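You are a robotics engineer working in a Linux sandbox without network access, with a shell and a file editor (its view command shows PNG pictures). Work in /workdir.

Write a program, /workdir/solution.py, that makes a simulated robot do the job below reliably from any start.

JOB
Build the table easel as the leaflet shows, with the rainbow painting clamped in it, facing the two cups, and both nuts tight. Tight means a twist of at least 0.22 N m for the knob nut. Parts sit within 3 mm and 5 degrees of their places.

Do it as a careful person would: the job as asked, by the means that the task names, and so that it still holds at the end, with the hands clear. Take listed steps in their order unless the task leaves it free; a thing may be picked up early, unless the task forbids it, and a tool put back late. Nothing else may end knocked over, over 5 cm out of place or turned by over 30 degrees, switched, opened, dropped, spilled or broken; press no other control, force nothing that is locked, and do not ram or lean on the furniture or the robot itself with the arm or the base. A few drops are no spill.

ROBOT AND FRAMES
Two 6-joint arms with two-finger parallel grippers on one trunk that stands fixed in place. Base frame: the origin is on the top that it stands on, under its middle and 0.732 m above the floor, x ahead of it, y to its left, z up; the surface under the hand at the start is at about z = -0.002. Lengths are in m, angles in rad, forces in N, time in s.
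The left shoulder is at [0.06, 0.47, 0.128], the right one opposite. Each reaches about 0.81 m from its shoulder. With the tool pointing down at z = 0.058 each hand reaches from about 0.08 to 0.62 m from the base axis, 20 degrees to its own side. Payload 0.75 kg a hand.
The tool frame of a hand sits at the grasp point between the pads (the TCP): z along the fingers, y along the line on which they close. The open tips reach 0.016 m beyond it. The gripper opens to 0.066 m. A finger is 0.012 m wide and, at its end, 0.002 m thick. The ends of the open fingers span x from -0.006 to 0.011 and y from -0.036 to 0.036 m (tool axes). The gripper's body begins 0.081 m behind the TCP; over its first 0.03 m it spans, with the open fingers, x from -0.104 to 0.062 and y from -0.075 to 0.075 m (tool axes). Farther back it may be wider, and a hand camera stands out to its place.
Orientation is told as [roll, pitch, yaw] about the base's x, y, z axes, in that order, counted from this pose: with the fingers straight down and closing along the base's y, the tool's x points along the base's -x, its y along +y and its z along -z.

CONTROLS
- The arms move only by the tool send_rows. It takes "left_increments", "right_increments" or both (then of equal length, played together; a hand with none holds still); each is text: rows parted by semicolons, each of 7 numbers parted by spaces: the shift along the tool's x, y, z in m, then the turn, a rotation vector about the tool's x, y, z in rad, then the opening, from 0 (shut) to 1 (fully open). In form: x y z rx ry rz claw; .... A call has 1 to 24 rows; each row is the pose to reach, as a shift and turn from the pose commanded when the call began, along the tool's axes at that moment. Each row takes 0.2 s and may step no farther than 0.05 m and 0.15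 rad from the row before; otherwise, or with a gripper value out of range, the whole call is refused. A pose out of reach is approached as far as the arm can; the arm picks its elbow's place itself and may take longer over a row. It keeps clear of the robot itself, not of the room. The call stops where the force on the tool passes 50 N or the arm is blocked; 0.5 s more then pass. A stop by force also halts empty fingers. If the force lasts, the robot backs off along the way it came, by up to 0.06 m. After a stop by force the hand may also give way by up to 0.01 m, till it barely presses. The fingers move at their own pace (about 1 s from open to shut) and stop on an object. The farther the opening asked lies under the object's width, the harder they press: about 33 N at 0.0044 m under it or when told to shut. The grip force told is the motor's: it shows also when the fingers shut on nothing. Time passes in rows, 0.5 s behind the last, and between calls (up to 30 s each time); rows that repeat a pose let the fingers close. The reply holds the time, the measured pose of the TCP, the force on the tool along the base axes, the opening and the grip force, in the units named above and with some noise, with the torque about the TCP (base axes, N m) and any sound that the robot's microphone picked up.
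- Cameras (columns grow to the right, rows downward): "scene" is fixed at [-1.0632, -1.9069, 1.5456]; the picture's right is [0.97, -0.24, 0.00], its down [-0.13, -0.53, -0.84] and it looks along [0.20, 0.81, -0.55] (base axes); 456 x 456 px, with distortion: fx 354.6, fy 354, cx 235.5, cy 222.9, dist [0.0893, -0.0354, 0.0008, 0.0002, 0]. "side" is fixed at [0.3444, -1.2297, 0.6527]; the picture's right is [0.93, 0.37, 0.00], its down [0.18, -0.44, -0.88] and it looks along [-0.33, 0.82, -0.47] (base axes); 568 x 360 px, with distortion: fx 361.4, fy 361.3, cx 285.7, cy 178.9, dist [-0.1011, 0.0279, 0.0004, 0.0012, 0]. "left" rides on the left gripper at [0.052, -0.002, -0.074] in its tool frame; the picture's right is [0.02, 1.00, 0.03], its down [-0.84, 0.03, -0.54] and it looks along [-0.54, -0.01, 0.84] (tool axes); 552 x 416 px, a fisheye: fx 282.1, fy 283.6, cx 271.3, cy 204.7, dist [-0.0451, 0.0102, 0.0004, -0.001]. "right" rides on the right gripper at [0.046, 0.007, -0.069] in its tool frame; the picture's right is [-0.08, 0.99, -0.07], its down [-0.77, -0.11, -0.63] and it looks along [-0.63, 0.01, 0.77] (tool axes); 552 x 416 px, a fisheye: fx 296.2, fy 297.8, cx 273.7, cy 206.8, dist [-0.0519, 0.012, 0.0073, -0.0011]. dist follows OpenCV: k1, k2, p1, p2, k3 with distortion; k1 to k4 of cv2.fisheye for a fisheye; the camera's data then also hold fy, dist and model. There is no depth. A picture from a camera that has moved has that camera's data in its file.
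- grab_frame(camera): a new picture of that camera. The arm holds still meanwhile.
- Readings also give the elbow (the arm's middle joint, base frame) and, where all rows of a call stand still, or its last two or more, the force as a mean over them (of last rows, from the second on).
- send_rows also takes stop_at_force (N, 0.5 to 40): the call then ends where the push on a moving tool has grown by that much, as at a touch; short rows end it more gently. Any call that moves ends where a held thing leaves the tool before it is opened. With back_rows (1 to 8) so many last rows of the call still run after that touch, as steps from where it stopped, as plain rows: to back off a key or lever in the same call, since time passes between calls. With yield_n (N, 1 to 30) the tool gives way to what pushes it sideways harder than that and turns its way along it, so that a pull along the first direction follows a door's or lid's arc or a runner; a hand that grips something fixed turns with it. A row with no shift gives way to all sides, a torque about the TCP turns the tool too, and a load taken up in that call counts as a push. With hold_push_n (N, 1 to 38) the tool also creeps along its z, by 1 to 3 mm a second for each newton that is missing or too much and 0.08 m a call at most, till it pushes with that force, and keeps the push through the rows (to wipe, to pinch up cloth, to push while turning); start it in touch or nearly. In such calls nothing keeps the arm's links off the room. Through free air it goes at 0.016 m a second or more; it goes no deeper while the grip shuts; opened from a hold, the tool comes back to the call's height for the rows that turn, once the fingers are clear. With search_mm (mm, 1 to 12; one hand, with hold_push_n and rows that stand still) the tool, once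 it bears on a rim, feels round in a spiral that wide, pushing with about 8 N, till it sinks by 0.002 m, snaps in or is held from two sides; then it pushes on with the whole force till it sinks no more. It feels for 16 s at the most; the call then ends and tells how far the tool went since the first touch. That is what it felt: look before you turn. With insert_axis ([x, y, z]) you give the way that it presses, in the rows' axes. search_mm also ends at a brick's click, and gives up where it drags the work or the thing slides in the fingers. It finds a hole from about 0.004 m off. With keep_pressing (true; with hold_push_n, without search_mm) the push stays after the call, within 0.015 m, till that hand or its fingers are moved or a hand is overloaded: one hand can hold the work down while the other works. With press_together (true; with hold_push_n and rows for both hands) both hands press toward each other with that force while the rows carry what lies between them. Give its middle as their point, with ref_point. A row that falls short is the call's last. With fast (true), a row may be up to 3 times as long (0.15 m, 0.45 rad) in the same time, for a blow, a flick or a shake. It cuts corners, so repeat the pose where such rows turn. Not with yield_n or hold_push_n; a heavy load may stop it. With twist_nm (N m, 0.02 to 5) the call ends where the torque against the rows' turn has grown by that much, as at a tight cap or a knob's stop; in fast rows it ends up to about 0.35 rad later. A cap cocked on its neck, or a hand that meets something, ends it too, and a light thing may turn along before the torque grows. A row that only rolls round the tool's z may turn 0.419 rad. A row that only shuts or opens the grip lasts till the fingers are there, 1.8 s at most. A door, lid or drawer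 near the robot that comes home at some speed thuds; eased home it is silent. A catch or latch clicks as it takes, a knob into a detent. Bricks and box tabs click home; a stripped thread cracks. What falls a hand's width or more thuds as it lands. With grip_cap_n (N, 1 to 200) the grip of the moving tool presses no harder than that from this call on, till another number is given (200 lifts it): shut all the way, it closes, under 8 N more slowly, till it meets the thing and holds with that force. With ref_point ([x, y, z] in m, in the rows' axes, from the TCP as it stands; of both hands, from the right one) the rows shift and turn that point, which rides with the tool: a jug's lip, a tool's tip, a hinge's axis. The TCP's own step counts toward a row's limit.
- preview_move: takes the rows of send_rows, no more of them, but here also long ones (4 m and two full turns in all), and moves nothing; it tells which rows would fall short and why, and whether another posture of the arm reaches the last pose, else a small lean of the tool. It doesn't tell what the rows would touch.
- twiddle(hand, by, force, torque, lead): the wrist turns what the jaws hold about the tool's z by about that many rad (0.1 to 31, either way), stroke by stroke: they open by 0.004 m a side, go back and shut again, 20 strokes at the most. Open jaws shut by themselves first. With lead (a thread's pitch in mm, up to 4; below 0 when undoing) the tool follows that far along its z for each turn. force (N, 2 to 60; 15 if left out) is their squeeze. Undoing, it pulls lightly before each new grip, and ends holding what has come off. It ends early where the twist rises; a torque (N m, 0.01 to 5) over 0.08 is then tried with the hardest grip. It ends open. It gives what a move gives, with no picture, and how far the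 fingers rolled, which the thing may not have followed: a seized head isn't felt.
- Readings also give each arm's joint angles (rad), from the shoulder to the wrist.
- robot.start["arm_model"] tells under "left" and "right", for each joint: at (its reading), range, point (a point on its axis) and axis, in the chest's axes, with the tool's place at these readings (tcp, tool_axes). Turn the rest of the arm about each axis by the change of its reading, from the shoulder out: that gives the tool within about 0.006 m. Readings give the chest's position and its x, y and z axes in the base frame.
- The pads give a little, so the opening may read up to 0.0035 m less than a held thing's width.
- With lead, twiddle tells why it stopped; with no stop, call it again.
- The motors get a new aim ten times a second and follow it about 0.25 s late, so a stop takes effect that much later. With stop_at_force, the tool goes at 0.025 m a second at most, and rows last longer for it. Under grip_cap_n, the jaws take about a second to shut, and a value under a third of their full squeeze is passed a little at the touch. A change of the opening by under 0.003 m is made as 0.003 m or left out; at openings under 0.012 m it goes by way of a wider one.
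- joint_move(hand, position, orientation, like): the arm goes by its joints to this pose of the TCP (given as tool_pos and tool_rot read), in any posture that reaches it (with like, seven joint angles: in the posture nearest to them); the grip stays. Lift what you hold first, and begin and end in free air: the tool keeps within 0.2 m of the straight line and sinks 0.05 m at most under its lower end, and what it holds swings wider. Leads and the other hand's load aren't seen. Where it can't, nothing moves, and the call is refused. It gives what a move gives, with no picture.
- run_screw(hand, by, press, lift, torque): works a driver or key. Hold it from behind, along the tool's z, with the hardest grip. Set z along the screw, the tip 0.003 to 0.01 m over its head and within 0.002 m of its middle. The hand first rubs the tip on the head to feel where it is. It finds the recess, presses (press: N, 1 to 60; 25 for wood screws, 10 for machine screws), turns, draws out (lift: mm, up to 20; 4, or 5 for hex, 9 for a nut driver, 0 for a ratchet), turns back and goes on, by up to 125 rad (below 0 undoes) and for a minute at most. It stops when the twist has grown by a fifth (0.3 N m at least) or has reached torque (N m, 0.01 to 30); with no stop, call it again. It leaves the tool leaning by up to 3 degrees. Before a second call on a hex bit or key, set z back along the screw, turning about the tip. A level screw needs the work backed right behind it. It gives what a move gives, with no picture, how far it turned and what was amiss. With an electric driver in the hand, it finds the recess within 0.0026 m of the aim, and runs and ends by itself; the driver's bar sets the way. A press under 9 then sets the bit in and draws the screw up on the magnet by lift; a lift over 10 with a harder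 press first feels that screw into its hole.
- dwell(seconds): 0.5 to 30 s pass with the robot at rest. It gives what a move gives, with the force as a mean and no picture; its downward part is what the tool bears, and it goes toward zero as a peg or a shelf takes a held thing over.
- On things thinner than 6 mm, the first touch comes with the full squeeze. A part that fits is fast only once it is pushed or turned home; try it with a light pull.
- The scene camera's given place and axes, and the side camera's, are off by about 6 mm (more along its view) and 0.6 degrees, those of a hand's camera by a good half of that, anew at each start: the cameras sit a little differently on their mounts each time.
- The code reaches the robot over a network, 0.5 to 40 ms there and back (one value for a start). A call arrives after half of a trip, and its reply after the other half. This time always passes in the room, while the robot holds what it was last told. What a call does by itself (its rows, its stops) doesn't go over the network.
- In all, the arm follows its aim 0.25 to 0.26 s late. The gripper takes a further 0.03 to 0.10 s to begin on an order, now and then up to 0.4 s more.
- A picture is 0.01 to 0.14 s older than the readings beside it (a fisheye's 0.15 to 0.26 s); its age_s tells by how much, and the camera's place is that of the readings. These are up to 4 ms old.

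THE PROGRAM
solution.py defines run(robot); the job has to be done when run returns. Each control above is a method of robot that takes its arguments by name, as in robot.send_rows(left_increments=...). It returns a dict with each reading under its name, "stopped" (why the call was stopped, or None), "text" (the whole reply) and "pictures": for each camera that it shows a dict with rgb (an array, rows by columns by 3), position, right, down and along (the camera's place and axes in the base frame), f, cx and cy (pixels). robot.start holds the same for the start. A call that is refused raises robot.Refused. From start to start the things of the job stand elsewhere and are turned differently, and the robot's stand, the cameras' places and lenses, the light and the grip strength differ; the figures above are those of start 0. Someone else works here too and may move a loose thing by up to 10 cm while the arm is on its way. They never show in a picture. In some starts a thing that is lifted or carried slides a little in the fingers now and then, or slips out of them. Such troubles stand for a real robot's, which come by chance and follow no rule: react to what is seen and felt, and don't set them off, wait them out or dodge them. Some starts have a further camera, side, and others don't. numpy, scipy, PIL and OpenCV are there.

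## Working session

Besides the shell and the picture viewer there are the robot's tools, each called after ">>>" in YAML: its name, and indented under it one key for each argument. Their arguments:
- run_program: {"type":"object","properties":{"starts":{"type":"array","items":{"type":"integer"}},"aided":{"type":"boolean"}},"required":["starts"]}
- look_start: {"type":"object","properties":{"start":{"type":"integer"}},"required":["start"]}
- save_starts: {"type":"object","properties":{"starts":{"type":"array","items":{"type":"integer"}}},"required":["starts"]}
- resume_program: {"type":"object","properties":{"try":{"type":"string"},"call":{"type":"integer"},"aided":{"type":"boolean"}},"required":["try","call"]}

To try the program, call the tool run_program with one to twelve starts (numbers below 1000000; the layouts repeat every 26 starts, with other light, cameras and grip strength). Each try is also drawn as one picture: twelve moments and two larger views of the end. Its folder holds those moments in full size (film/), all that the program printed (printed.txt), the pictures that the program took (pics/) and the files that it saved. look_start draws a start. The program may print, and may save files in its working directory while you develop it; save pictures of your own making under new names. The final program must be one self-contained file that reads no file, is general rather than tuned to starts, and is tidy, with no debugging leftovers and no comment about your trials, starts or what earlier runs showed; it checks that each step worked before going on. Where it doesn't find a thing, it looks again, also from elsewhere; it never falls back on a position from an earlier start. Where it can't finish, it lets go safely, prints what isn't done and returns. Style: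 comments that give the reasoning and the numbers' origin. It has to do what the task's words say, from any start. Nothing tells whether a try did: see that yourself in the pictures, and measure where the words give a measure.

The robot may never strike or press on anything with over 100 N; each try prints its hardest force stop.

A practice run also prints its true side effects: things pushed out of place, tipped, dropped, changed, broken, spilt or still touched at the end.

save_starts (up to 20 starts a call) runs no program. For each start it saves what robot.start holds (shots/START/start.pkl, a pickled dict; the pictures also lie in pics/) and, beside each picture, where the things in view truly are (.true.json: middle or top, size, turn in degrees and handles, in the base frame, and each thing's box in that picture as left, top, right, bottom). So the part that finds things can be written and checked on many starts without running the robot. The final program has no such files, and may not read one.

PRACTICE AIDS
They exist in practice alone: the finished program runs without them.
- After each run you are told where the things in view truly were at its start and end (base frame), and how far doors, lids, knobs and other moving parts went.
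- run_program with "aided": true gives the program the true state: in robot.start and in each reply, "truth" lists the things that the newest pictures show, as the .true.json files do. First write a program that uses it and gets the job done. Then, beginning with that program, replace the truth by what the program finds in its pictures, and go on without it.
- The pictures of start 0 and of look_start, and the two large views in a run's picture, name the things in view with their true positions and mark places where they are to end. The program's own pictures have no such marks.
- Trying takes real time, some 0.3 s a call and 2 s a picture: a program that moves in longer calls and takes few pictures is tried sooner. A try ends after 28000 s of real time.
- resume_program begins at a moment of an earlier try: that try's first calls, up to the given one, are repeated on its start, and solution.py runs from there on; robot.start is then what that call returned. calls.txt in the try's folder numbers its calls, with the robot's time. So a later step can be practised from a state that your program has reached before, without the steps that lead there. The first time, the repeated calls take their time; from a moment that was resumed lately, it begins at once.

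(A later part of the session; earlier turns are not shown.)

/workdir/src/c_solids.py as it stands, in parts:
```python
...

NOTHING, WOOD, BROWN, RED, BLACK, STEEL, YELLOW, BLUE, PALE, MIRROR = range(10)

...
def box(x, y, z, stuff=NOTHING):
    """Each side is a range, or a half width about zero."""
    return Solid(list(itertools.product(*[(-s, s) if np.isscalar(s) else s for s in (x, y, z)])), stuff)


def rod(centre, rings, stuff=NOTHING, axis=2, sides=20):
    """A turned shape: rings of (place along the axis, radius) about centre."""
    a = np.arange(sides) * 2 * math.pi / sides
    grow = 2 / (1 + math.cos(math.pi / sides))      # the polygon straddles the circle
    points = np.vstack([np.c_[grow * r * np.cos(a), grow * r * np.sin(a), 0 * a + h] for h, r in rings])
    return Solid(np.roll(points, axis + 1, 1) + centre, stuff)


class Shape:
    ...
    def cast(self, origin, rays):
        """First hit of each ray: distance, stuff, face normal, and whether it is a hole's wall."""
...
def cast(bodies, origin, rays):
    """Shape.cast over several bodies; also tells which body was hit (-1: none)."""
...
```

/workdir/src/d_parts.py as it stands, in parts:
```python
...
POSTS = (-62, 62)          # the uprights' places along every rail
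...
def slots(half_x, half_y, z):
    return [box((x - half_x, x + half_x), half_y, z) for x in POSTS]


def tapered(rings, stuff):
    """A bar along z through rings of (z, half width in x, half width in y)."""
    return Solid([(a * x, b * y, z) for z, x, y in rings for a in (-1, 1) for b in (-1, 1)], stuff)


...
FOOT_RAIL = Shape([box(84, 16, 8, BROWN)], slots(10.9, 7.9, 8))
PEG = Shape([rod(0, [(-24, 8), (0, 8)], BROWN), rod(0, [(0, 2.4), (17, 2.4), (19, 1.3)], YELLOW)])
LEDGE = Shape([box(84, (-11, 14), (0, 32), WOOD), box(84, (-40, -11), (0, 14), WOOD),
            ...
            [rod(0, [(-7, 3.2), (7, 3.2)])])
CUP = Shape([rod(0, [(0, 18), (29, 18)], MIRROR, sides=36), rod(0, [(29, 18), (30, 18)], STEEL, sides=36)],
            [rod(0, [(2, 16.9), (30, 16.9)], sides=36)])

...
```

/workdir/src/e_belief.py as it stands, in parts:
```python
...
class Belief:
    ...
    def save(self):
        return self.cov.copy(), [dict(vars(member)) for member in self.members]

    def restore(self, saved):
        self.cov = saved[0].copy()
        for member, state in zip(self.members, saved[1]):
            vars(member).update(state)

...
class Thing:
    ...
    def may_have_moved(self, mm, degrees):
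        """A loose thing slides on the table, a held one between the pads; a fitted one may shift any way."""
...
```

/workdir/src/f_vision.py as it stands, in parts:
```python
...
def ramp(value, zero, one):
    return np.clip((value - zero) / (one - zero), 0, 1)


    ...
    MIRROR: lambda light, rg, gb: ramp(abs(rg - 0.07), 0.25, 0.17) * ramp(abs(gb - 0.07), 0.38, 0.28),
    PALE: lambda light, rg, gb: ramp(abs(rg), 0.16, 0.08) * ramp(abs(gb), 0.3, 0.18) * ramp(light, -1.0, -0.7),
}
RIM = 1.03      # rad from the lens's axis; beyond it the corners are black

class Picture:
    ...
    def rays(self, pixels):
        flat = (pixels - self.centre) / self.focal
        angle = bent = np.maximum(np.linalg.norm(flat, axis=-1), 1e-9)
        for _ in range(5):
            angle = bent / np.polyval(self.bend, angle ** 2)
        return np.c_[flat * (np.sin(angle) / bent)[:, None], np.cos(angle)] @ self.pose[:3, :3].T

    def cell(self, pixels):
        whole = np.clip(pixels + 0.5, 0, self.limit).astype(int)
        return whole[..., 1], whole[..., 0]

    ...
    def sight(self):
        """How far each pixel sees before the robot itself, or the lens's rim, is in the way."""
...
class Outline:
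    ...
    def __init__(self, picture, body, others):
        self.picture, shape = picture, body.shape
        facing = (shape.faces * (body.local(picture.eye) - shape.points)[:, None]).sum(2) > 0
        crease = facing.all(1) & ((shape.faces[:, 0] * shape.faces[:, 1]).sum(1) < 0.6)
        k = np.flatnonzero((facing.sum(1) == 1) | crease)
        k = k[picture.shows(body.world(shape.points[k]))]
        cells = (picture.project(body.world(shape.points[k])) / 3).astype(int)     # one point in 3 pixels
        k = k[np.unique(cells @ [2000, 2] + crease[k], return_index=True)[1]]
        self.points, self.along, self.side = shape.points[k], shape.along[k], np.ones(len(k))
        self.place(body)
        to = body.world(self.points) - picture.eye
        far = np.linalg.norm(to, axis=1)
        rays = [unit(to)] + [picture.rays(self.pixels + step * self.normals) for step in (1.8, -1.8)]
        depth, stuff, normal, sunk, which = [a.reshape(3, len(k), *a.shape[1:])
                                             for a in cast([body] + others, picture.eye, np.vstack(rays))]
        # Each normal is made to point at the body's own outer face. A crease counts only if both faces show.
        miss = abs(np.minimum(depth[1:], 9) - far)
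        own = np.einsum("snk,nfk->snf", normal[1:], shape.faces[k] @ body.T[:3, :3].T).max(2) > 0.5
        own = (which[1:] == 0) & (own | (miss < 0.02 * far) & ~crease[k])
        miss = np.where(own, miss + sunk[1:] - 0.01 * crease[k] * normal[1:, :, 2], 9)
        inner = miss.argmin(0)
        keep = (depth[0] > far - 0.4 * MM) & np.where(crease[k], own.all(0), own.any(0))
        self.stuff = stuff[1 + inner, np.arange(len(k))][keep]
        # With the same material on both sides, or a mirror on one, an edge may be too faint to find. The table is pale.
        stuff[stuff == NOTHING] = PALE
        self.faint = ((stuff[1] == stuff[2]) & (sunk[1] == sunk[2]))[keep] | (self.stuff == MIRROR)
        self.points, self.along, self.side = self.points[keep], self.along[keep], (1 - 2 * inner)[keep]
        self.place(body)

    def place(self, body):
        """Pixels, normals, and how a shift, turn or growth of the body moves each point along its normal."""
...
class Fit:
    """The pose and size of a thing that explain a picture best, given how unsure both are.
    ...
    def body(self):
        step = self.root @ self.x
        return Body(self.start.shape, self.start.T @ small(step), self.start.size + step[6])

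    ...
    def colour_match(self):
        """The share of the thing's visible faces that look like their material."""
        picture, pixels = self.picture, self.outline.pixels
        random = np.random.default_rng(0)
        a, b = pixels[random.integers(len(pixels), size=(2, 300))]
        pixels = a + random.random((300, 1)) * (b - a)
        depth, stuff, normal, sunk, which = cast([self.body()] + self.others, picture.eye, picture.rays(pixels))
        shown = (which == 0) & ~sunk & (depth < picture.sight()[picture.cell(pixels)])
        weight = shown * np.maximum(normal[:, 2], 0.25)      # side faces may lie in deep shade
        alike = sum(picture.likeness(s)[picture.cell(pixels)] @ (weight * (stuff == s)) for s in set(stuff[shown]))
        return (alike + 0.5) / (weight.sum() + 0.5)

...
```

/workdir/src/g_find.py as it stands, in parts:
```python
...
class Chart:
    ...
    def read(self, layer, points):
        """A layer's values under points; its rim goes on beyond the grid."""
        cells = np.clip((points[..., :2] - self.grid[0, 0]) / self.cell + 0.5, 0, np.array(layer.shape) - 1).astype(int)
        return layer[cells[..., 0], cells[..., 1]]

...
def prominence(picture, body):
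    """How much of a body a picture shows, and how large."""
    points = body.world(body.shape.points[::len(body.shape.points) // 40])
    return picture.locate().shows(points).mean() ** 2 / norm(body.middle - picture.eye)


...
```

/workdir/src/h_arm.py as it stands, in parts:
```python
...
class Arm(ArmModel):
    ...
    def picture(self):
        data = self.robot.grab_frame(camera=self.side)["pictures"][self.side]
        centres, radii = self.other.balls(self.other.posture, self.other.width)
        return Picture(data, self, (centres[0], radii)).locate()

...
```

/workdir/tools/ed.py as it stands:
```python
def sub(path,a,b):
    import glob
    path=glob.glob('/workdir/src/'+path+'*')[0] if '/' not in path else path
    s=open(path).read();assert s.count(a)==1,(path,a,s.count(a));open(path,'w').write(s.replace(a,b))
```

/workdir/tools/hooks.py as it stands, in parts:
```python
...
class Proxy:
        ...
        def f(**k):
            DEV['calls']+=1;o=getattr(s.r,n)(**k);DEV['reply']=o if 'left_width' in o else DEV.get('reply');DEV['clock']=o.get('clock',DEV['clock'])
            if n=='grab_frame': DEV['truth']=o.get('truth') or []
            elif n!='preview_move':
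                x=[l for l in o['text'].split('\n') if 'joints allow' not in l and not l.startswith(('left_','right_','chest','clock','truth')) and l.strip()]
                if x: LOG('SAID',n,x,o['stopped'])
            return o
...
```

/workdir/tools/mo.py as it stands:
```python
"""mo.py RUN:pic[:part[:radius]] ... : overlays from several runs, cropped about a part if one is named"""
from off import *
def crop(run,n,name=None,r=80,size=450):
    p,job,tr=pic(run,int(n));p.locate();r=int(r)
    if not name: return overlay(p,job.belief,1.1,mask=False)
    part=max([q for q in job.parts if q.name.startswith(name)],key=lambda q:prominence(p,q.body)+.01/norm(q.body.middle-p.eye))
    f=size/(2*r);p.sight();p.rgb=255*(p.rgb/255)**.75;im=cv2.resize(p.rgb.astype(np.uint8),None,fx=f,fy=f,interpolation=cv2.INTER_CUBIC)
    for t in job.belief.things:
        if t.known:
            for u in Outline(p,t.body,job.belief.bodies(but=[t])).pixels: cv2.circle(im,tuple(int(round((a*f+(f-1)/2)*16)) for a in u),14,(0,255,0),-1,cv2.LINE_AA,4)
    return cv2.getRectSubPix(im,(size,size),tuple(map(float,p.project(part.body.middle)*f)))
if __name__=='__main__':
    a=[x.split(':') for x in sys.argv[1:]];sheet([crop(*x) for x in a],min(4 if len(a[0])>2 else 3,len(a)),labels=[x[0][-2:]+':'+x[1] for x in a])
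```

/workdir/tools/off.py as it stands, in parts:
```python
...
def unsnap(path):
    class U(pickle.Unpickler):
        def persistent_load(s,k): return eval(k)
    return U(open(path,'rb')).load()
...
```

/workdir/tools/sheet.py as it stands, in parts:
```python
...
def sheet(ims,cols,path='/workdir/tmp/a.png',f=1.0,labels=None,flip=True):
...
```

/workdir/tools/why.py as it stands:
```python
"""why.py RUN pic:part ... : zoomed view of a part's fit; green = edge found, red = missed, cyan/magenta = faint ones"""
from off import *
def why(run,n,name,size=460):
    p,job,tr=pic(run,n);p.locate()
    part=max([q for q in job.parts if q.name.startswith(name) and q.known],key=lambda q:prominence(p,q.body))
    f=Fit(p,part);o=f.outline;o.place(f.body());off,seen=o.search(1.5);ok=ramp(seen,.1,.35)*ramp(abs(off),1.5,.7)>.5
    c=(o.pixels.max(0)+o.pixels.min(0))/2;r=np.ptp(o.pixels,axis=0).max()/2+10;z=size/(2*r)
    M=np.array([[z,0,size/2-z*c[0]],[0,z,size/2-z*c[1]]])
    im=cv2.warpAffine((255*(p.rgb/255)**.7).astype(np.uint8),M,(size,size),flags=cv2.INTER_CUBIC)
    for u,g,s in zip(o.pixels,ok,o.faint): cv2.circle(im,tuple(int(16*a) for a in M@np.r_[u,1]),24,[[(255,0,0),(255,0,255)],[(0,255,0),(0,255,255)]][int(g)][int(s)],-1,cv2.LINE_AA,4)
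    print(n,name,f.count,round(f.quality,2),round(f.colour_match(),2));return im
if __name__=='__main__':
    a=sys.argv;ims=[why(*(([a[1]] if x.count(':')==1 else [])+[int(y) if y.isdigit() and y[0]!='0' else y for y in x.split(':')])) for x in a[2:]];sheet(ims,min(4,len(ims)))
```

View /workdir/tmp/a.png

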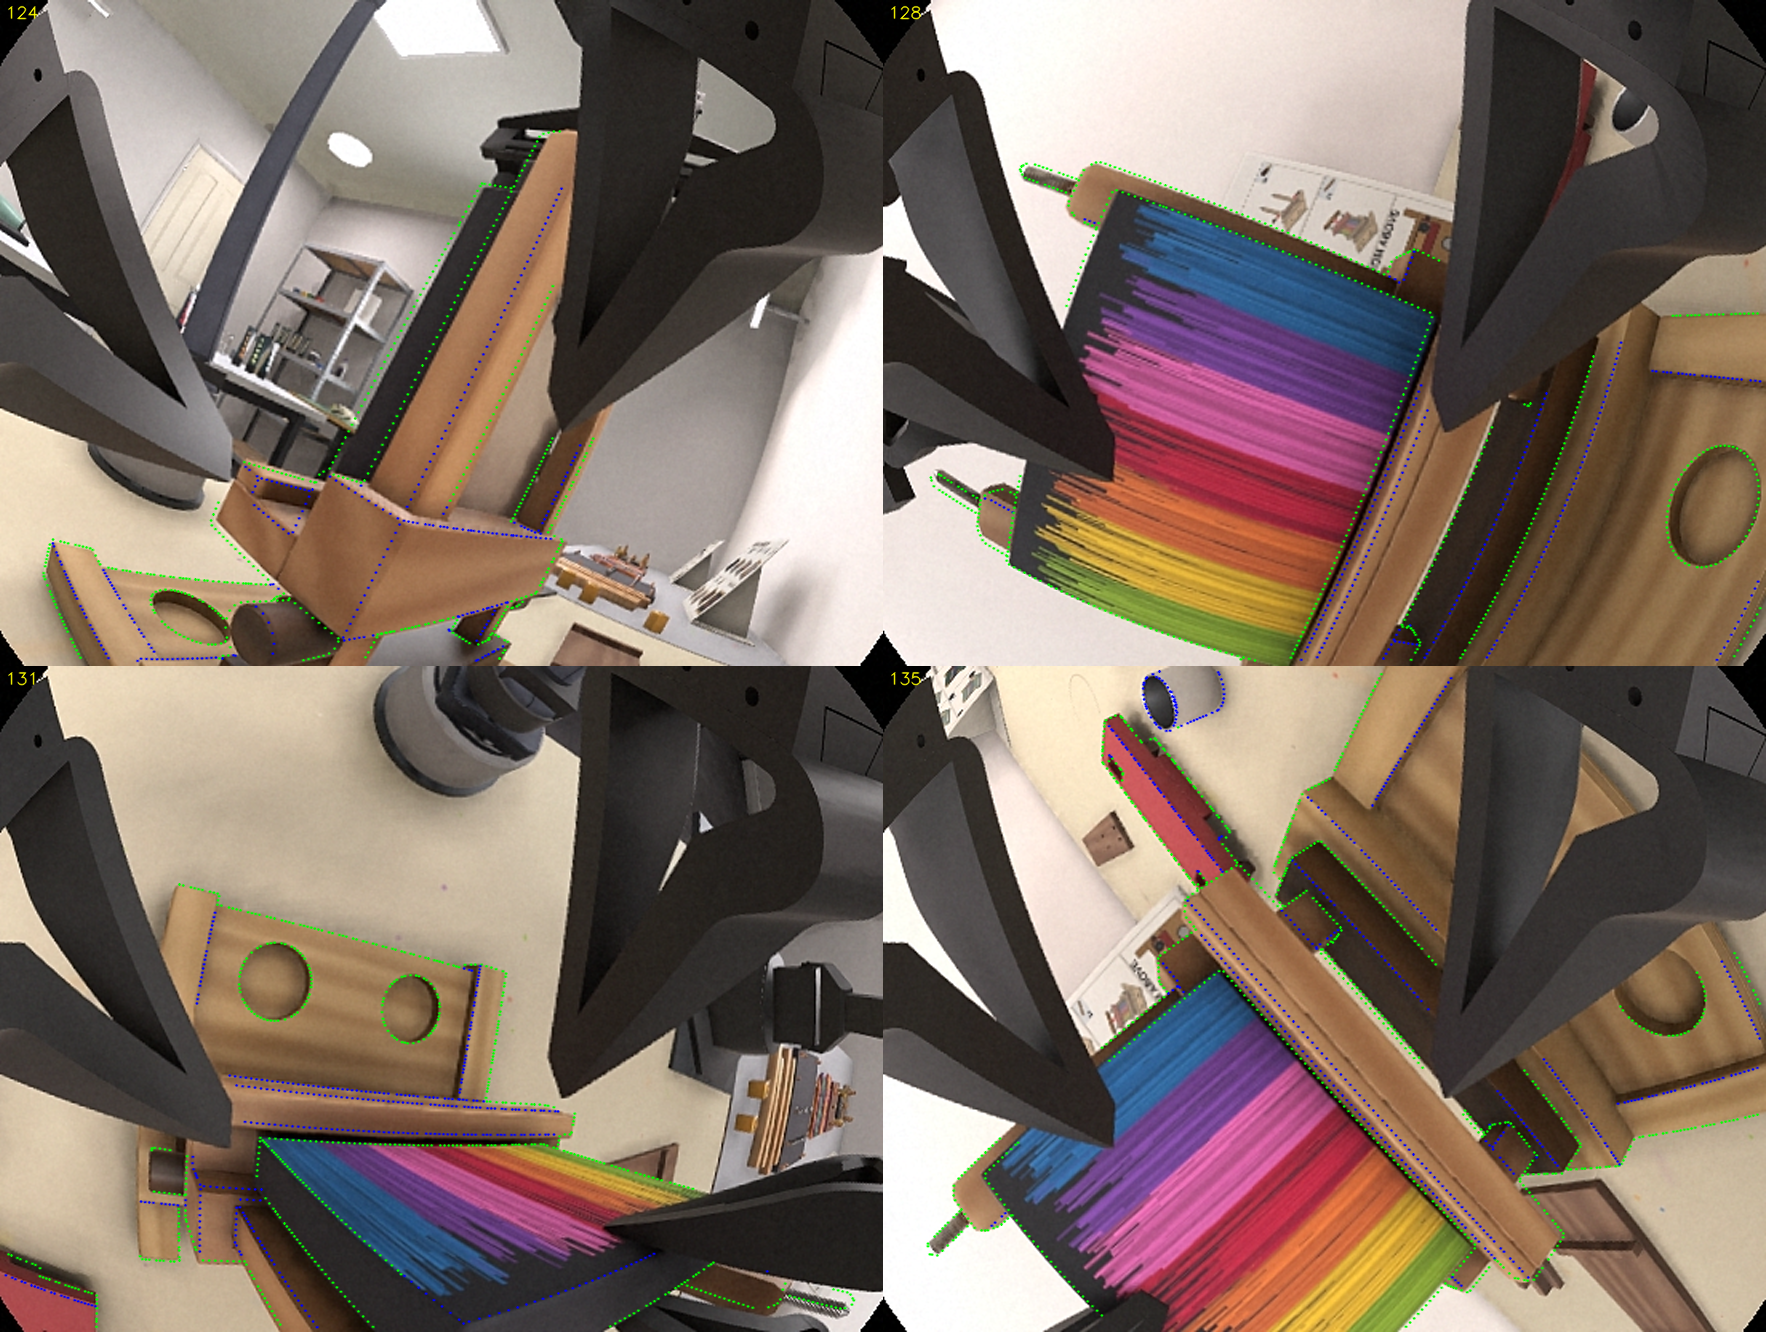

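```bash
cd /workdir && python3 - <<'E'
s=open('tools/why.py').read()
s=s.replace("f=Fit(p,part);o=f.outline","f=Fit(p,part)\n    if f.count<12: return cv2.resize(p.rgb.astype(np.uint8),(size,size))\n    o=f.outline").replace(" and q.known]","]").replace("size=460","size=380")
s=s[:s.index("if __name__")]+"""if __name__=='__main__':
    a=[x.split(':') for x in sys.argv[1:]];sheet([why(r,int(n),m) for r,n,m in a],min(4,len(a)),labels=[x[0][-2:]+':'+x[1] for x in a])
"""
open('tools/why.py','w').write(s)
E
tools/py tools/why.py 038_start5:89:ledge 038_start5:207:cup 038_start5:237:cup 038_start0:27:foot 038_start5:103:peg 038_start3:127:peg 038_start2:280:nut 038_start2:315:head 038_start2:321:foot 038_start3:114:nut 038_start2:45:foot 038_start5:166:peg
```

```text
89 ledge 248 0.66 0.62
207 cup 145 0.51 1.0
237 cup 149 0.57 1.0
27 foot 304 0.0 0.0
103 peg 44 0.69 0.66
127 peg 15 1.0 0.38
280 nut 74 0.41 0.32
315 head 186 0.74 0.44
321 foot 172 0.73 0.53
114 nut 33 0.45 0.15
45 foot 22 0.08 0.0
166 peg 45 0.62 0.6
```

View /workdir/tmp/a.png

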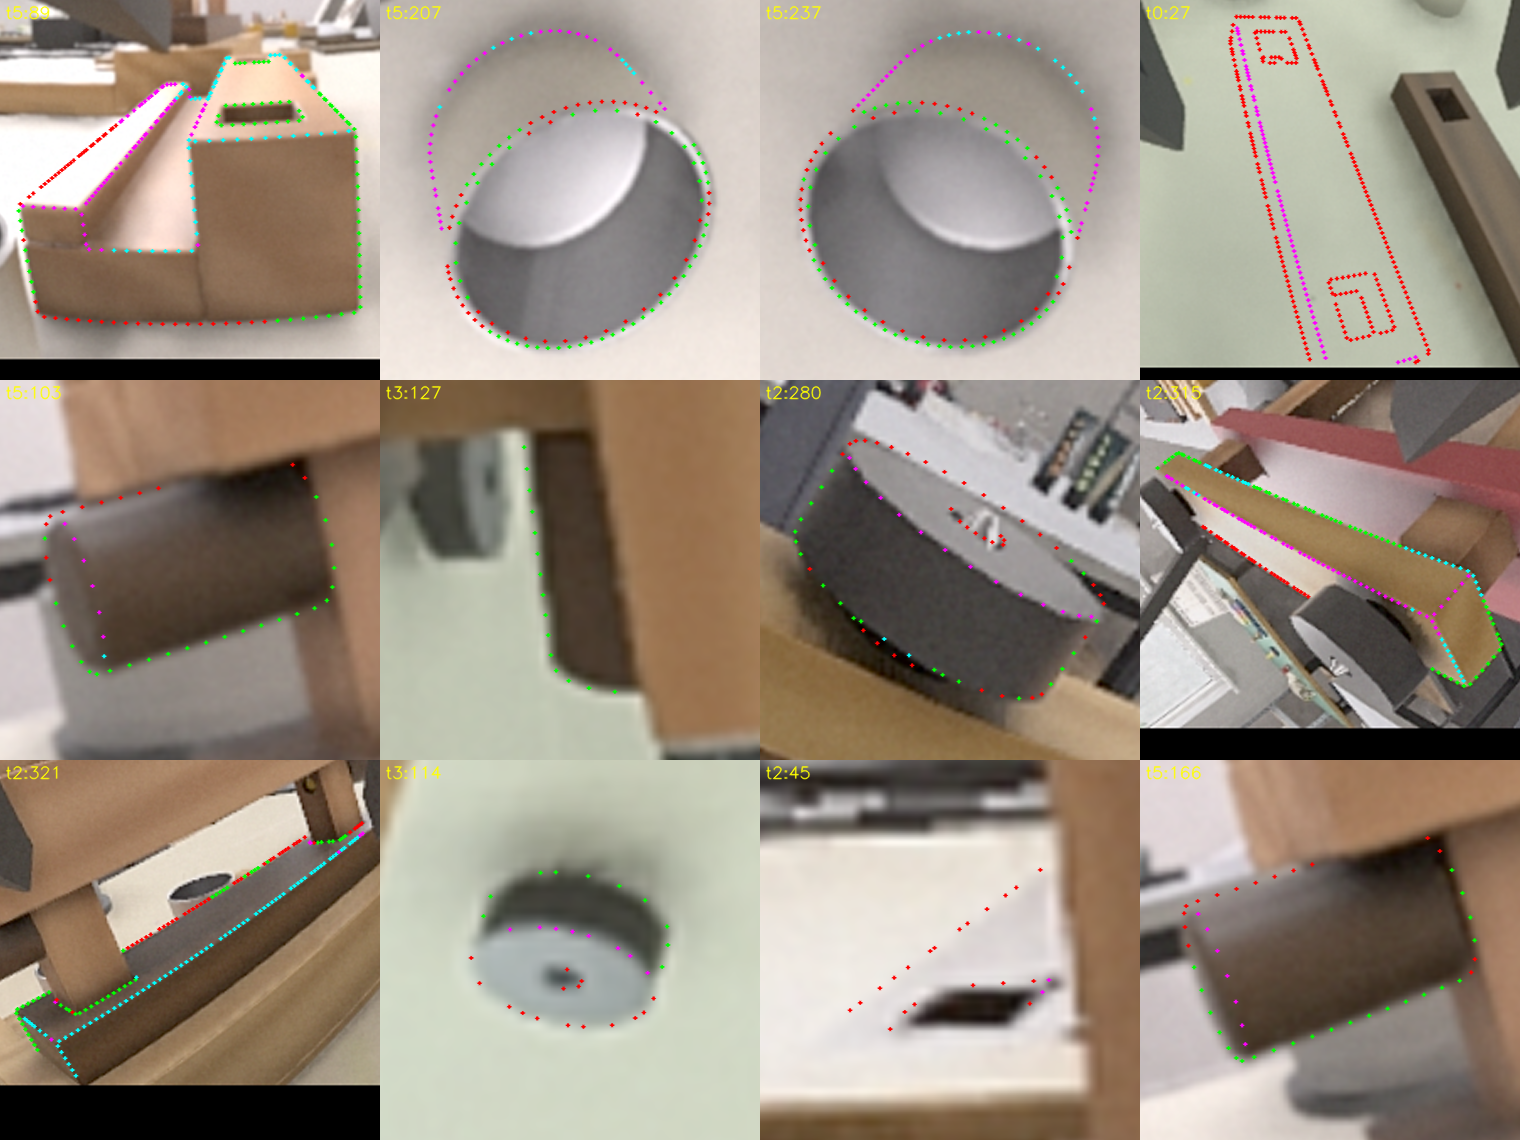

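```bash
cd /workdir && rm -rf src_bak3 && cp -r src src_bak3 && cat > tools/score.py <<'E'
"""score.py RUNGLOB step [names] : distribution of fit qualities of prominent parts"""
from off import *
import collections
Q=collections.defaultdict(list);names=sys.argv[3].split(',') if len(sys.argv)>3 else None
for d in sorted(glob.glob('/workdir/runs/'+sys.argv[1])):
    for f in sorted(glob.glob(d+'/st/p*.pkl'))[26::int(sys.argv[2])]:
        p,job,tr=unsnap(f);p.rgb=p.rgb.astype(np.float32)
        for part in job.parts:
            if part.known and (not names or part.name in names) and prominence(p,part.body)>3:
                fit=Fit(p,part)
                if fit.count>=20: Q[part.name+('*' if part.parent else '')].append(fit.quality*fit.colour_match())
for k in sorted(Q): print('%-11s %3d'%(k,len(Q[k])),np.percentile(Q[k],[5,15,50]),end=' | ')
print()
E
time tools/py tools/score.py '038*' 3
cat > tmp/p4.py <<'E'
from off import *
P=[]
for d in sorted(glob.glob('/workdir/runs/038*')):
    for f in sorted(glob.glob(d+'/st/p*.pkl'))[26:110]:
        p,job,tr=unsnap(f)
        for part in job.parts:
            if part.known and part.name=='peg' and not part.seat and prominence(p,part.body)>6.5: P.append((p,part))
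P=P[::max(1,len(P)//20)][:22];print(len(P))
for p,_ in P: p.rgb=p.rgb.astype(np.float32)
def mk(x): return Shape([rod(0,[(-x[0],x[1]-x[2]),(-x[0]+x[2],x[1]),(0,x[1])],BROWN),rod(0,[(0,x[3]),(x[4]-x[5],x[3]),(x[4],x[6])],YELLOW)])
def sc(x):
    s=mk(x);o=[]
    for p,part in P:
        part.shape=s;b=part.belief.save();part.may_have_moved(.5,1);o.append(Fit(p,part).quality);part.belief.restore(b)
    return np.mean(o)
x=np.array([24,8,.5,2.75,19,2,1.3]);best=sc(x);print(sc([24,8,.1,2.4,19,2,1.3]),best)
for st in(1,.5):
    for i,h in enumerate([.6,.25,.4,.2,.6,1,.5]):
        for sg in(1,-1):
            y=x.copy();y[i]+=sg*h*st
            if y.min()<=0.05: continue
            v=sc(y)
            if v>best+.002: x,best=y,v;break
    print(x,best)
E
time tools/py tmp/p4.py
```

```text
base         29 [0.33 0.66 0.75] | clamp bar     5 [0.73 0.74 0.79] | clamp bar*   26 [0.38 0.49 0.67] | cup          36 [0.55 0.67 0.78] | cup*         33 [0.67 0.72 0.78] | foot rail     7 [0.78 0.81 0.83] | foot rail*   48 [0.42 0.63 0.84] | head rail     5 [0.87 0.9  0.95] | head rail*   22 [0.35 0.45 0.8 ] | ledge         7 [0.44 0.56 0.82] | ledge*       44 [0.6  0.67 0.79] | nut          24 [0.74 0.86 0.94] | nut*         44 [0.29 0.51 0.78] | painting      6 [0.7  0.79 0.87] | painting*    23 [0.25 0.43 0.73] | peg          30 [0.61 0.67 0.79] | peg*         76 [0.38 0.51 0.72] | upright      15 [0.65 0.8  0.91] | upright*     62 [0.25 0.38 0.73] | 
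22
0.8203794532479596 0.8173725402589881
[24.    8.    0.5   2.55 19.    2.    1.8 ] 0.8282622112581937
[24.    7.88  0.5   2.45 19.    2.    1.8 ] 0.8386905362595638
real	0m22.393s
user	0m21.607s
sys	0m0.638s

real	0m36.086s
user	0m35.682s
sys	0m0.368s
```

```bash
cd /workdir && cat > tmp/e1.py <<'E'
from ed import sub
sub('d_','''PEG = Shape([rod(0, [(-24, 8), (0, 8)], BROWN), rod(0, [(0, 2.4), (17, 2.4), (19, 1.3)], YELLOW)])''',
'''PEG = Shape([rod(0, [(-24, 7.4), (-23.5, 7.9), (0, 7.9)], BROWN), rod(0, [(0, 2.5), (17, 2.5), (19, 1.7)], YELLOW)])''')
sub('d_','''CUP = Shape([rod(0, [(0, 18), (29, 18)], MIRROR, sides=36), rod(0, [(29, 18), (30, 18)], STEEL, sides=36)],
            [rod(0, [(2, 16.9), (30, 16.9)], sides=36)])''','''CUP = Shape([rod(0, [(0, 18), (30, 18)], MIRROR, sides=36)], [rod(0, [(2, 16.9), (30, 16.9)], sides=36)])''')
sub('f_','''        self.stuff = stuff[1 + inner, np.arange(len(k))][keep]
        # With the same material on both sides, or a mirror on one, an edge may be too faint to find. The table is pale.
        stuff[stuff == NOTHING] = PALE
        self.faint = ((stuff[1] == stuff[2]) & (sunk[1] == sunk[2]))[keep] | (self.stuff == MIRROR)
''','''        # With the same material on both sides, or a mirror on one, an edge may be too faint to find. The table is pale.
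        stuff[stuff == NOTHING] = PALE
        alike = stuff[1] == stuff[2]
        stuff[(normal[..., 2] > 0.5) & ((normal * rays).sum(2) > -GRAZING)] = GLARE
        self.stuff = stuff[1 + inner, np.arange(len(k))][keep]
        self.faint = (alike[keep] | np.isin(self.stuff, (MIRROR, GLARE))) & (sunk[1] == sunk[2])[keep]
''')
sub('f_','''RIM = 1.03 ''','''GRAZING = 0.45      # a top seen at less than this sine mirrors the room, whatever it is made of
RIM = 1.03 ''')
sub('f_','''ramp(light, -1.0, -0.7),
}''','''ramp(light, -1.0, -0.7),
    GLARE: lambda light, rg, gb: np.full(light.shape, 0.7),
}''')
sub('c_','PALE, MIRROR = range(10)','PALE, MIRROR, GLARE = range(11)')
sub('f_','''        depth, stuff, normal, sunk, which = cast([self.body()] + self.others, picture.eye, picture.rays(pixels))
        shown = (which == 0) & ~sunk & (depth < picture.sight()[picture.cell(pixels)])
''','''        rays = picture.rays(pixels)
        depth, stuff, normal, sunk, which = cast([self.body()] + self.others, picture.eye, rays)
        shown = (which == 0) & ~sunk & (depth < picture.sight()[picture.cell(pixels)]) & ((normal * rays).sum(1) < -GRAZING)
''')
E
tools/py tmp/e1.py; tools/py tools/score.py '038*' 3
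cat > tmp/p5.py <<'E'
from off import *
L=[]
for d in sorted(glob.glob('/workdir/runs/038*')):
    for f in sorted(glob.glob(d+'/st/p*.pkl'))[26::3]:
        p,job,tr=unsnap(f);p.rgb=p.rgb.astype(np.float32)
        for part in job.parts:
            if part.known and prominence(p,part.body)>3 and part is max([q for q in job.parts if q.name==part.name],key=lambda q:prominence(p,q.body)):
                fit=Fit(p,part)
                if fit.count>=20 and fit.quality*fit.colour_match()<.42: L.append('%s:%d:%s'%(d.split('/')[-1],int(f[-7:-4]),part.name.split()[0]))
print(len(L),file=sys.stderr);print(' '.join(L[::max(1,len(L)//16)][:16]))
E
tools/py tools/why.py $(tools/py tmp/p5.py) | tr '\n' ';'
```

```text
base         29 [0.52 0.62 0.74] | clamp bar     5 [0.69 0.74 0.82] | clamp bar*   26 [0.49 0.56 0.78] | cup          36 [0.63 0.69 0.8 ] | cup*         32 [0.68 0.73 0.82] | foot rail     7 [0.78 0.81 0.83] | foot rail*   47 [0.59 0.81 0.89] | head rail     5 [0.87 0.9  0.95] | head rail*   22 [0.63 0.81 0.89] | ledge         7 [0.6  0.63 0.87] | ledge*       44 [0.44 0.62 0.82] | nut          24 [0.74 0.88 0.95] | nut*         44 [0.56 0.74 0.81] | painting      6 [0.72 0.83 0.9 ] | painting*    23 [0.28 0.43 0.76] | peg          30 [0.66 0.71 0.82] | peg*         75 [0.47 0.61 0.83] | upright      15 [0.64 0.81 0.91] | upright*     62 [0.26 0.4  0.74] | 
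153 upright 68 0.73 0.51;183 upright 68 0.43 0.54;204 ledge 197 0.9 0.4;312 upright 39 0.5 0.31;318 painting 47 0.8 0.46;321 upright 171 0.61 0.61;198 ledge 120 0.52 0.79;198 painting 122 0.5 0.64;198 peg 46 0.42 0.65;240 upright 28 0.7 0.57;39 upright 128 0.64 0.47;111 upright 96 0.71 0.36;123 clamp 102 0.28 0.55;168 painting 62 0.64 0.45;177 upright 164 0.12 0.54;177 peg 33 0.31 0.8;20
```

View /workdir/tmp/a.png

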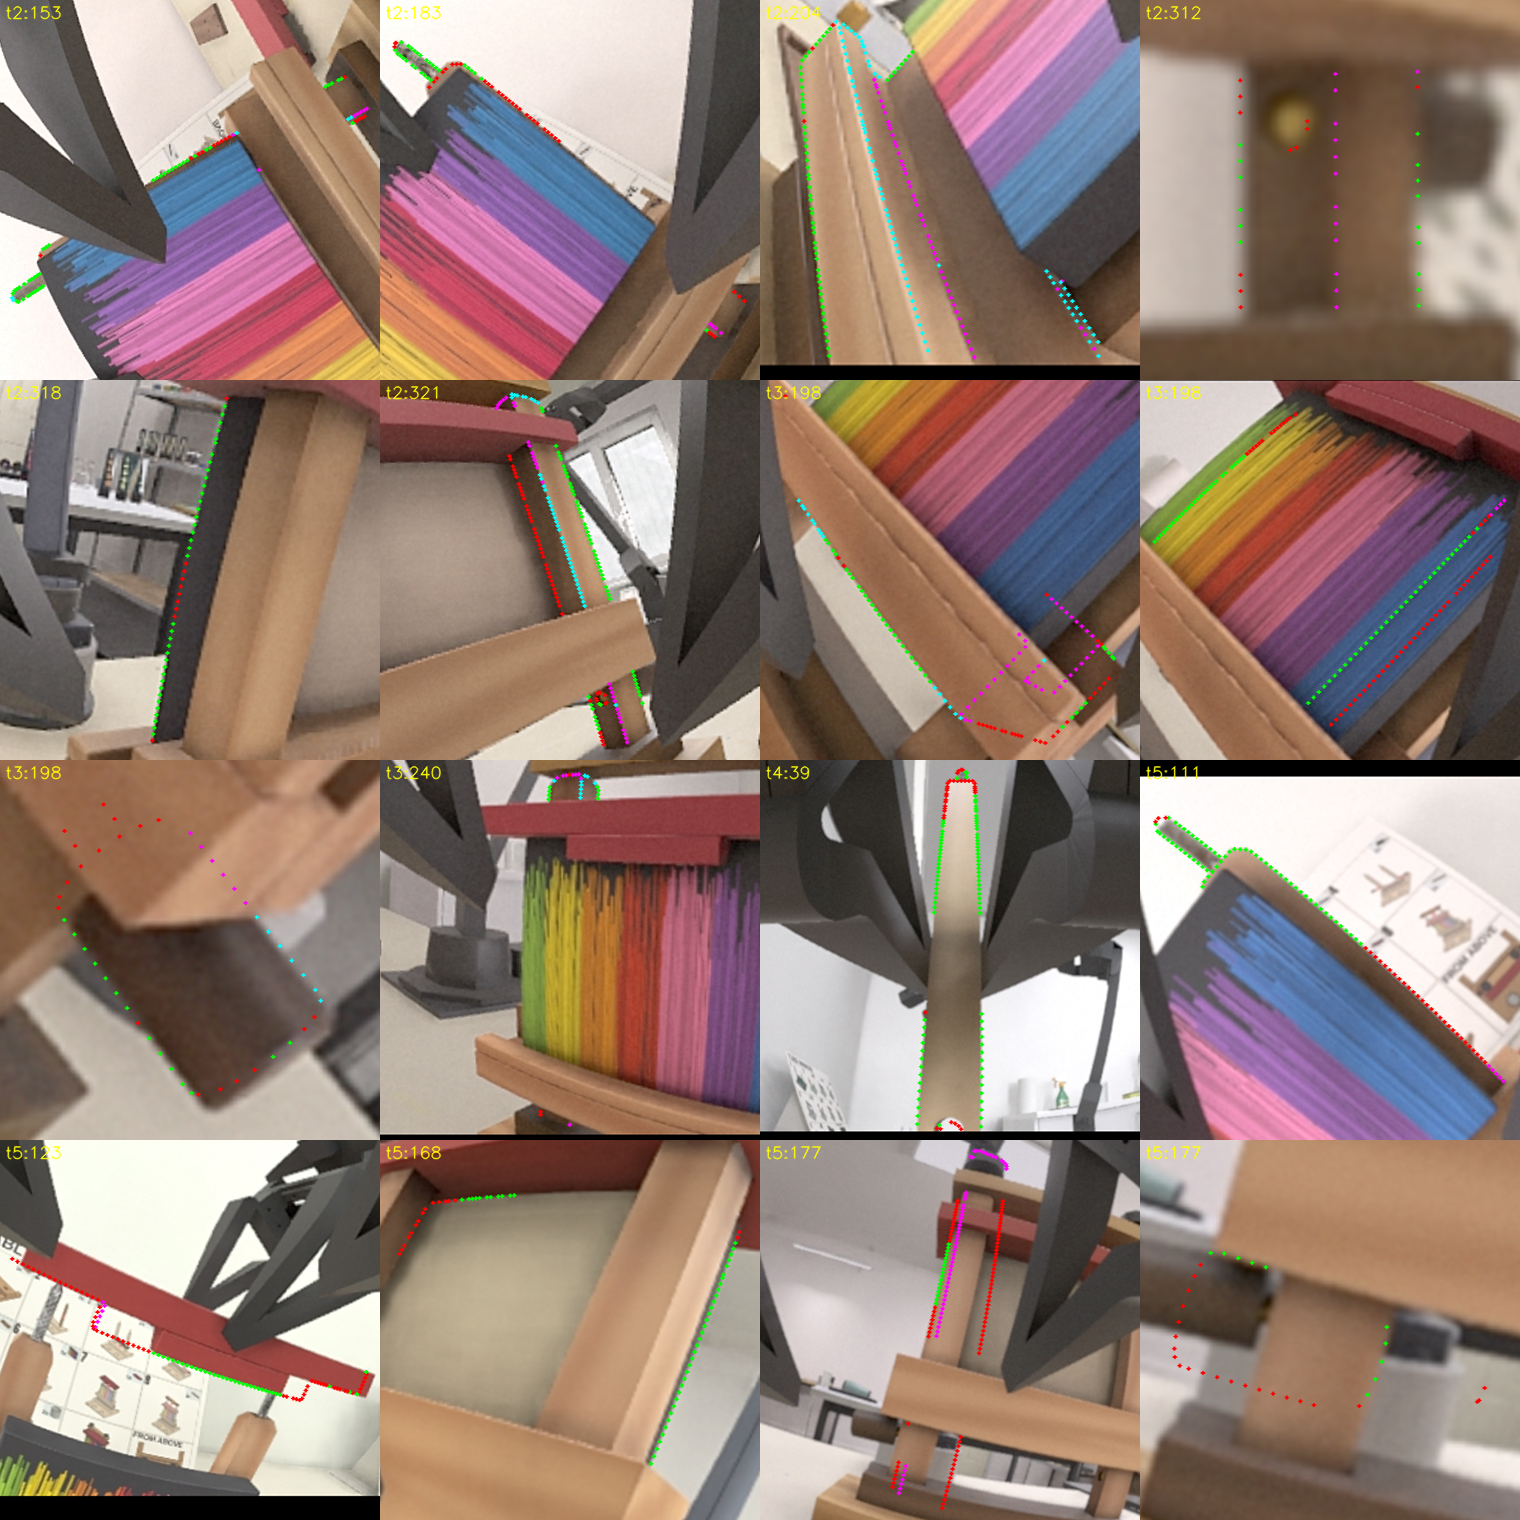

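```bash
cd /workdir && tools/lg 038_start5 666 735 2 | grep -E "PIC|fit clamp|take|miss|entered|blocked|short|settle|SAID" | sed -E 's/  +/ /g; s/fit clamp bar//' | tr '\n' ';'; tools/py tools/mo.py 038_start5:121 038_start5:122 038_start5:123
```

```text
 666 PIC 115 left; 670 PIC 116 right; 670  0.1 289 0.87 1.3; 670 take right clamp bar [ 0. -13. 11.06] [-0.5 0. -0.87] [ 0.87 0. -0.5 ]; 673 PIC 117 right; 673 missing nut 0.3 True [0. 0.]; 673  0.1 182 0.8 1.5; 674 PIC 118 right; 674 missing nut 0.27 True [0. 0.]; 674  0.1 181 0.8 0.9; 681 PIC 119 right; 681 missing nut 0.06 True [0. 0.]; 681  0.7 173 0.58 0.5; 681  5 173 0.54 0.3; 681  8 173 0.5 0.2; 684 PIC 120 right; 684  0.7 173 0.67 0.2; 684  5 175 0.63 0.1; 684  8 176 0.59 0.1; 684 insert miss 2.4 25.6 doubt 1.28; 686 settle 2 0.5 1.9; 688 PIC 121 left; 688  0.7 255 0.85 2.5; 688 insert miss 1.7 2.0 doubt 0.71; 691 settle 3 0.4 0.7; 694 PIC 122 left; 694  0.7 139 0.62 3.4; 694  5 141 0.62 1.5; 694  8 139 0.63 0.7; 694 insert miss 5.3 0.9 doubt 0.96; 697 settle 3 0.3 0.7; 700 PIC 123 left; 700  0.7 99 0.18 1.2; 700  5 102 0.22 2.0; 700  8 101 0.31 2.5; 700 insert miss 0.3 0.8 doubt 0.94; 703 PIC 124 left; 703  0.7 263 0.69 3.9; 703  5 261 0.74 2.0; 703  8 255 0.55 1.4; 703 insert miss 5.2 1.8 doubt 0.65; 704 settle 1 0.3 0.7; 707 PIC 125 left; 707  0.7 122 0.56 3.0; 707  5 57 0.39 1.4; 707  8 57 0.36 0.7; 723 entered 40.5 of 39.1; 728 short [ 4.72 0.79 10.84]; 734 PIC 126 left; 734  0.1 115 0.61 1.3; 734  3 114 0.67 0.8;
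```

View /workdir/tmp/a.png

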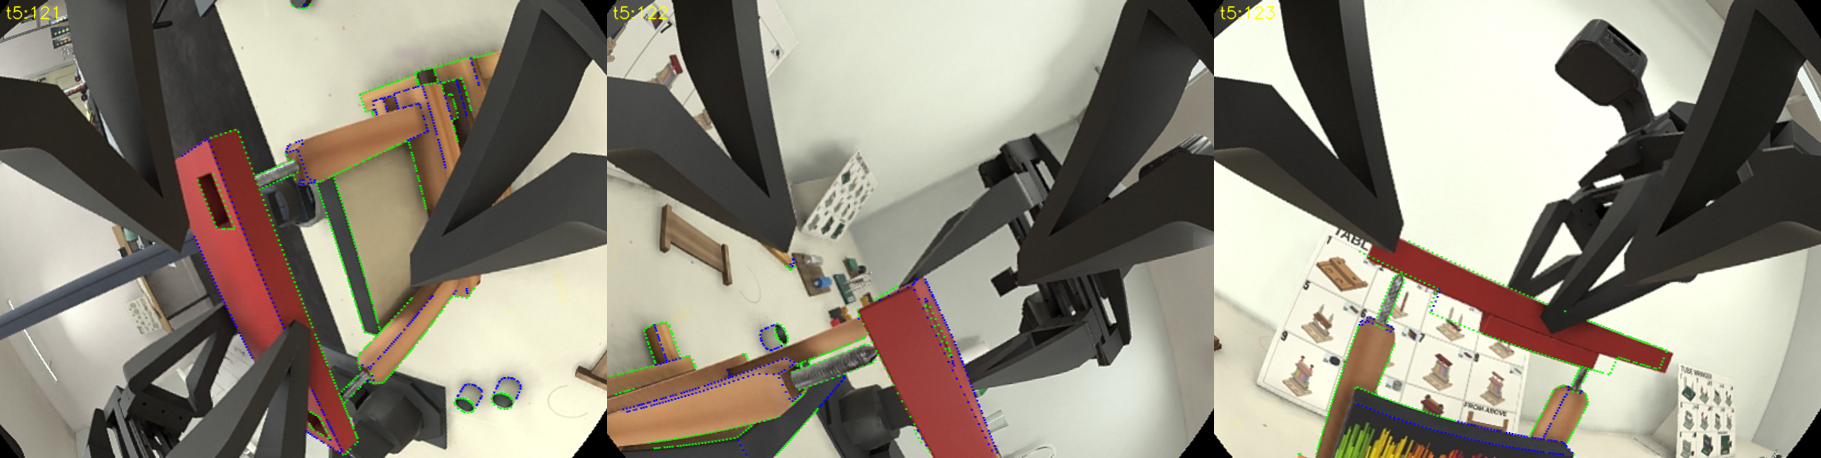

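```bash
cd /workdir && cat > tools/dims.py <<'E'
from off import *
def tune(name,mk,x,h,runs='038*',n=20,prom=3,cond=lambda part:True,steps=(1,1,.5)):
    P=[]
    for d in sorted(glob.glob('/workdir/runs/'+runs)):
        for f in sorted(glob.glob(d+'/st/p*.pkl'))[26:]:
            p,job,tr=unsnap(f)
            for part in job.parts:
                if part.known and part.name==name and cond(part) and prominence(p,part.body)>prom: P.append((p,part))
    P=[P[i] for i in np.unique(np.linspace(0,len(P)-1,n).astype(int))]
    for p,_ in P: p.rgb=p.rgb.astype(np.float32)
    def sc(x):
        s=mk(x);o=[]
        for p,part in P:
            part.shape=s;b=part.belief.save();part.may_have_moved(.4,.3);o.append(Fit(p,part).quality);part.belief.restore(b)
        return np.mean(o)
    x=np.array(x,float);best=sc(x);print(name,len(P),round(best,3))
    for st in steps:
        for i,d in enumerate(h):
            for sg in(1,-1):
                ok=False
                while d:
                    y=x.copy();y[i]+=sg*d*st;v=sc(y)
                    if v<best+.002: break
                    x,best,ok=y,v,True
                if ok: break
        print(x,round(best,3))
    return sc
E
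cat > tmp/p6.py <<'E'
from dims import *
mk=lambda x:Shape([box(x[0],(x[1],x[2]),(0,x[3]),RED),box(x[4],(x[1],x[5]),(x[6],0),RED)],slots(x[7],x[8],(0,x[3])))
for r in '235':
    sc=tune('clamp bar',mk,[84,-40,14,12,48,-32,-10,11,8],[],runs='038_start'+r,cond=lambda p:p.parent,steps=())
    print([(w,round(float(sc([84,-40,14,12,w,-32,-10,11,8])),3)) for w in(24,26,28,29,30,31,32,34,36,40)])
tune('clamp bar',mk,[84,-40,14,12,30,-32,-10,11,8],[.6,.6,.6,.5,1,1.5,1,.4,.4],steps=(1,.5))
E
time tools/py tmp/p6.py
```

```text
clamp bar 20 0.85
[(24, 0.861), (26, 0.861), (28, 0.862), (29, 0.868), (30, 0.869), (31, 0.866), (32, 0.863), (34, 0.857), (36, 0.858), (40, 0.854)]
clamp bar 20 0.837
[(24, 0.873), (26, 0.879), (28, 0.875), (29, 0.881), (30, 0.884), (31, 0.875), (32, 0.865), (34, 0.864), (36, 0.859), (40, 0.849)]
clamp bar 20 0.743
[(24, 0.762), (26, 0.763), (28, 0.765), (29, 0.771), (30, 0.772), (31, 0.769), (32, 0.767), (34, 0.76), (36, 0.758), (40, 0.754)]
clamp bar 20 0.831
[ 84.6 -40.   14.   12.5  30.  -35.  -10.   11.    8. ] 0.861
[ 84.6 -40.   14.   12.5  30.  -35.   -9.5  11.    8. ] 0.864
real	0m49.390s
user	0m48.315s
sys	0m0.924s
```

```bash
cd /workdir && cat > tmp/p7.py <<'E'
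from dims import *
tune('ledge',lambda x:Shape([box(x[0],(x[1],x[2]),(0,x[3]),WOOD),box(x[0],(x[4],x[1]),(0,x[5]),WOOD),box(x[0],(x[4],x[6]),(x[5],x[7]),WOOD)],slots(x[8],x[9],(0,x[3]))),[84,-11,14,32,-40,14,-29,21,10.5,7.5],[.6,.6,.6,.5,.6,.6,.6,.6,.4,.4],steps=(1,.5),n=24)
tune('head rail',lambda x:Shape([box(x[0],x[1],x[2],WOOD)],[rod((a,0,0),[(-x[2],x[3]),(x[2],x[3])]) for a in POSTS]),[80,13,6,4],[.6,.3,.3,.3],steps=(1,.5))
tune('foot rail',lambda x:Shape([box(x[0],x[1],x[2],BROWN)],slots(x[3],x[4],x[2])),[84,16,8,10.9,7.9],[.6,.3,.3,.3,.3],steps=(1,.5))
tune('cup',lambda x:Shape([rod(0,[(0,x[0]),(x[1],x[0])],MIRROR,sides=36)],[rod(0,[(2,x[2]),(x[1],x[2])],sides=36)]),[18,30,16.9],[.3,.6,.3],steps=(1,.5),prom=5)
E
cat > tmp/p8.py <<'E'
from dims import *
tune('painting',lambda x:Shape([box(x[0],x[1]-.2,x[2],BLACK),box(x[0],(x[1]-.2,x[1]),x[2],PALE),box(x[0],(-x[1],.2-x[1]),(34,x[2]),BLACK)]+[box(a,(-x[1],.2-x[1]),(-x[2],34),h) for a,h in(((-x[0],-21),YELLOW),((-21,25),RED),((25,x[0]),BLUE))]),[63.5,8,51],[.4,.3,.4],steps=(1,.5))
tune('upright',lambda x:Shape([tapered([(0,8,5),(2,x[0],x[1]),(x[2],x[0],x[1]),(x[3],x[4],x[5])],WOOD),rod(0,[(x[3],x[6]),(x[7]-3,x[6]),(x[7],x[8])],STEEL)],[rod((0,0,x[9]),[(-x[0],3),(x[0],3)],axis=0)]),[10,7,220,225,7,4.5,2.9,254,.8,69],[.2,.2,1,.6,.8,.8,.2,.6,.3,.6],steps=(1,.5),n=30)
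tune('nut',lambda x:Shape([rod(0,[(x[0],x[1]),(7,x[1])],BLACK,sides=36),rod(0,[(-7,x[2]),(x[0],x[2])],BLACK)],[rod(0,[(-7,x[3]),(7,x[3])])]),[-3,15.1,6.5,3.2],[.4,.2,.6,.3],steps=(1,.5),prom=5)
tune('base',lambda x:Shape([box(x[0],x[1],(0,x[2]),WOOD),box(x[3],(x[4],-x[1]),(0,x[5]),WOOD),box((-x[0],-x[3]),(x[6],x[7]),(0,x[8]),WOOD),box((x[3],x[0]),(x[6],x[7]),(0,x[8]),WOOD)],slots(10.4,7.4,(6,x[2]))+[rod((a*x[9],x[10],0),[(6,x[11]),(x[5],x[11])],sides=32) for a in(-1,1)]),[100,30,36,78.5,-108,14,-112,70,20,40,-78,19],[.6]*9+[.4,.4,.3],steps=(1,.5),prom=2.5)
E
(tools/py tmp/p7.py > tmp/o7 2>&1 &  tools/py tmp/p8.py > tmp/o8 2>&1; wait); cat tmp/o7 tmp/o8
```

```text
ledge 24 0.831
[ 84.  -11.   14.   32.  -39.4  14.  -29.   21.   10.5   7.5] 0.834
[ 84.  -10.7  14.3  32.  -39.4  14.  -29.   21.   10.5   7.5] 0.84
head rail 20 0.894
[80.  13.   6.   4.3] 0.903
[80.   13.    5.85  4.3 ] 0.909
foot rail 20 0.776
[84.6 16.   8.  10.9  7.9] 0.783
[84.6 16.   8.  10.9  7.9] 0.783
cup 20 0.815
[18.  30.  17.2] 0.843
[18.  30.  17.2] 0.843
painting 20 0.684
[63.5  8.  51. ] 0.684
[63.5  8.  51. ] 0.684
upright 30 0.58
[ 10.    7.  221.  225.6   7.    4.5   2.9 254.    0.8  69.6] 0.589
[ 10.    7.  221.  225.6   7.    4.5   2.9 254.3   0.8  69.6] 0.61
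nut 20 0.866
[-3.  15.3  6.5  3.2] 0.869
[-3.  15.2  6.5  3.2] 0.872
base 20 0.805
[  99.4   30.    36.    78.5 -108.    14.  -112.    70.    19.4   40.   -78.    19. ] 0.819
[  99.4   30.    35.7   78.5 -108.    13.7 -112.    70.    19.4   40.   -78.    19. ] 0.825
```

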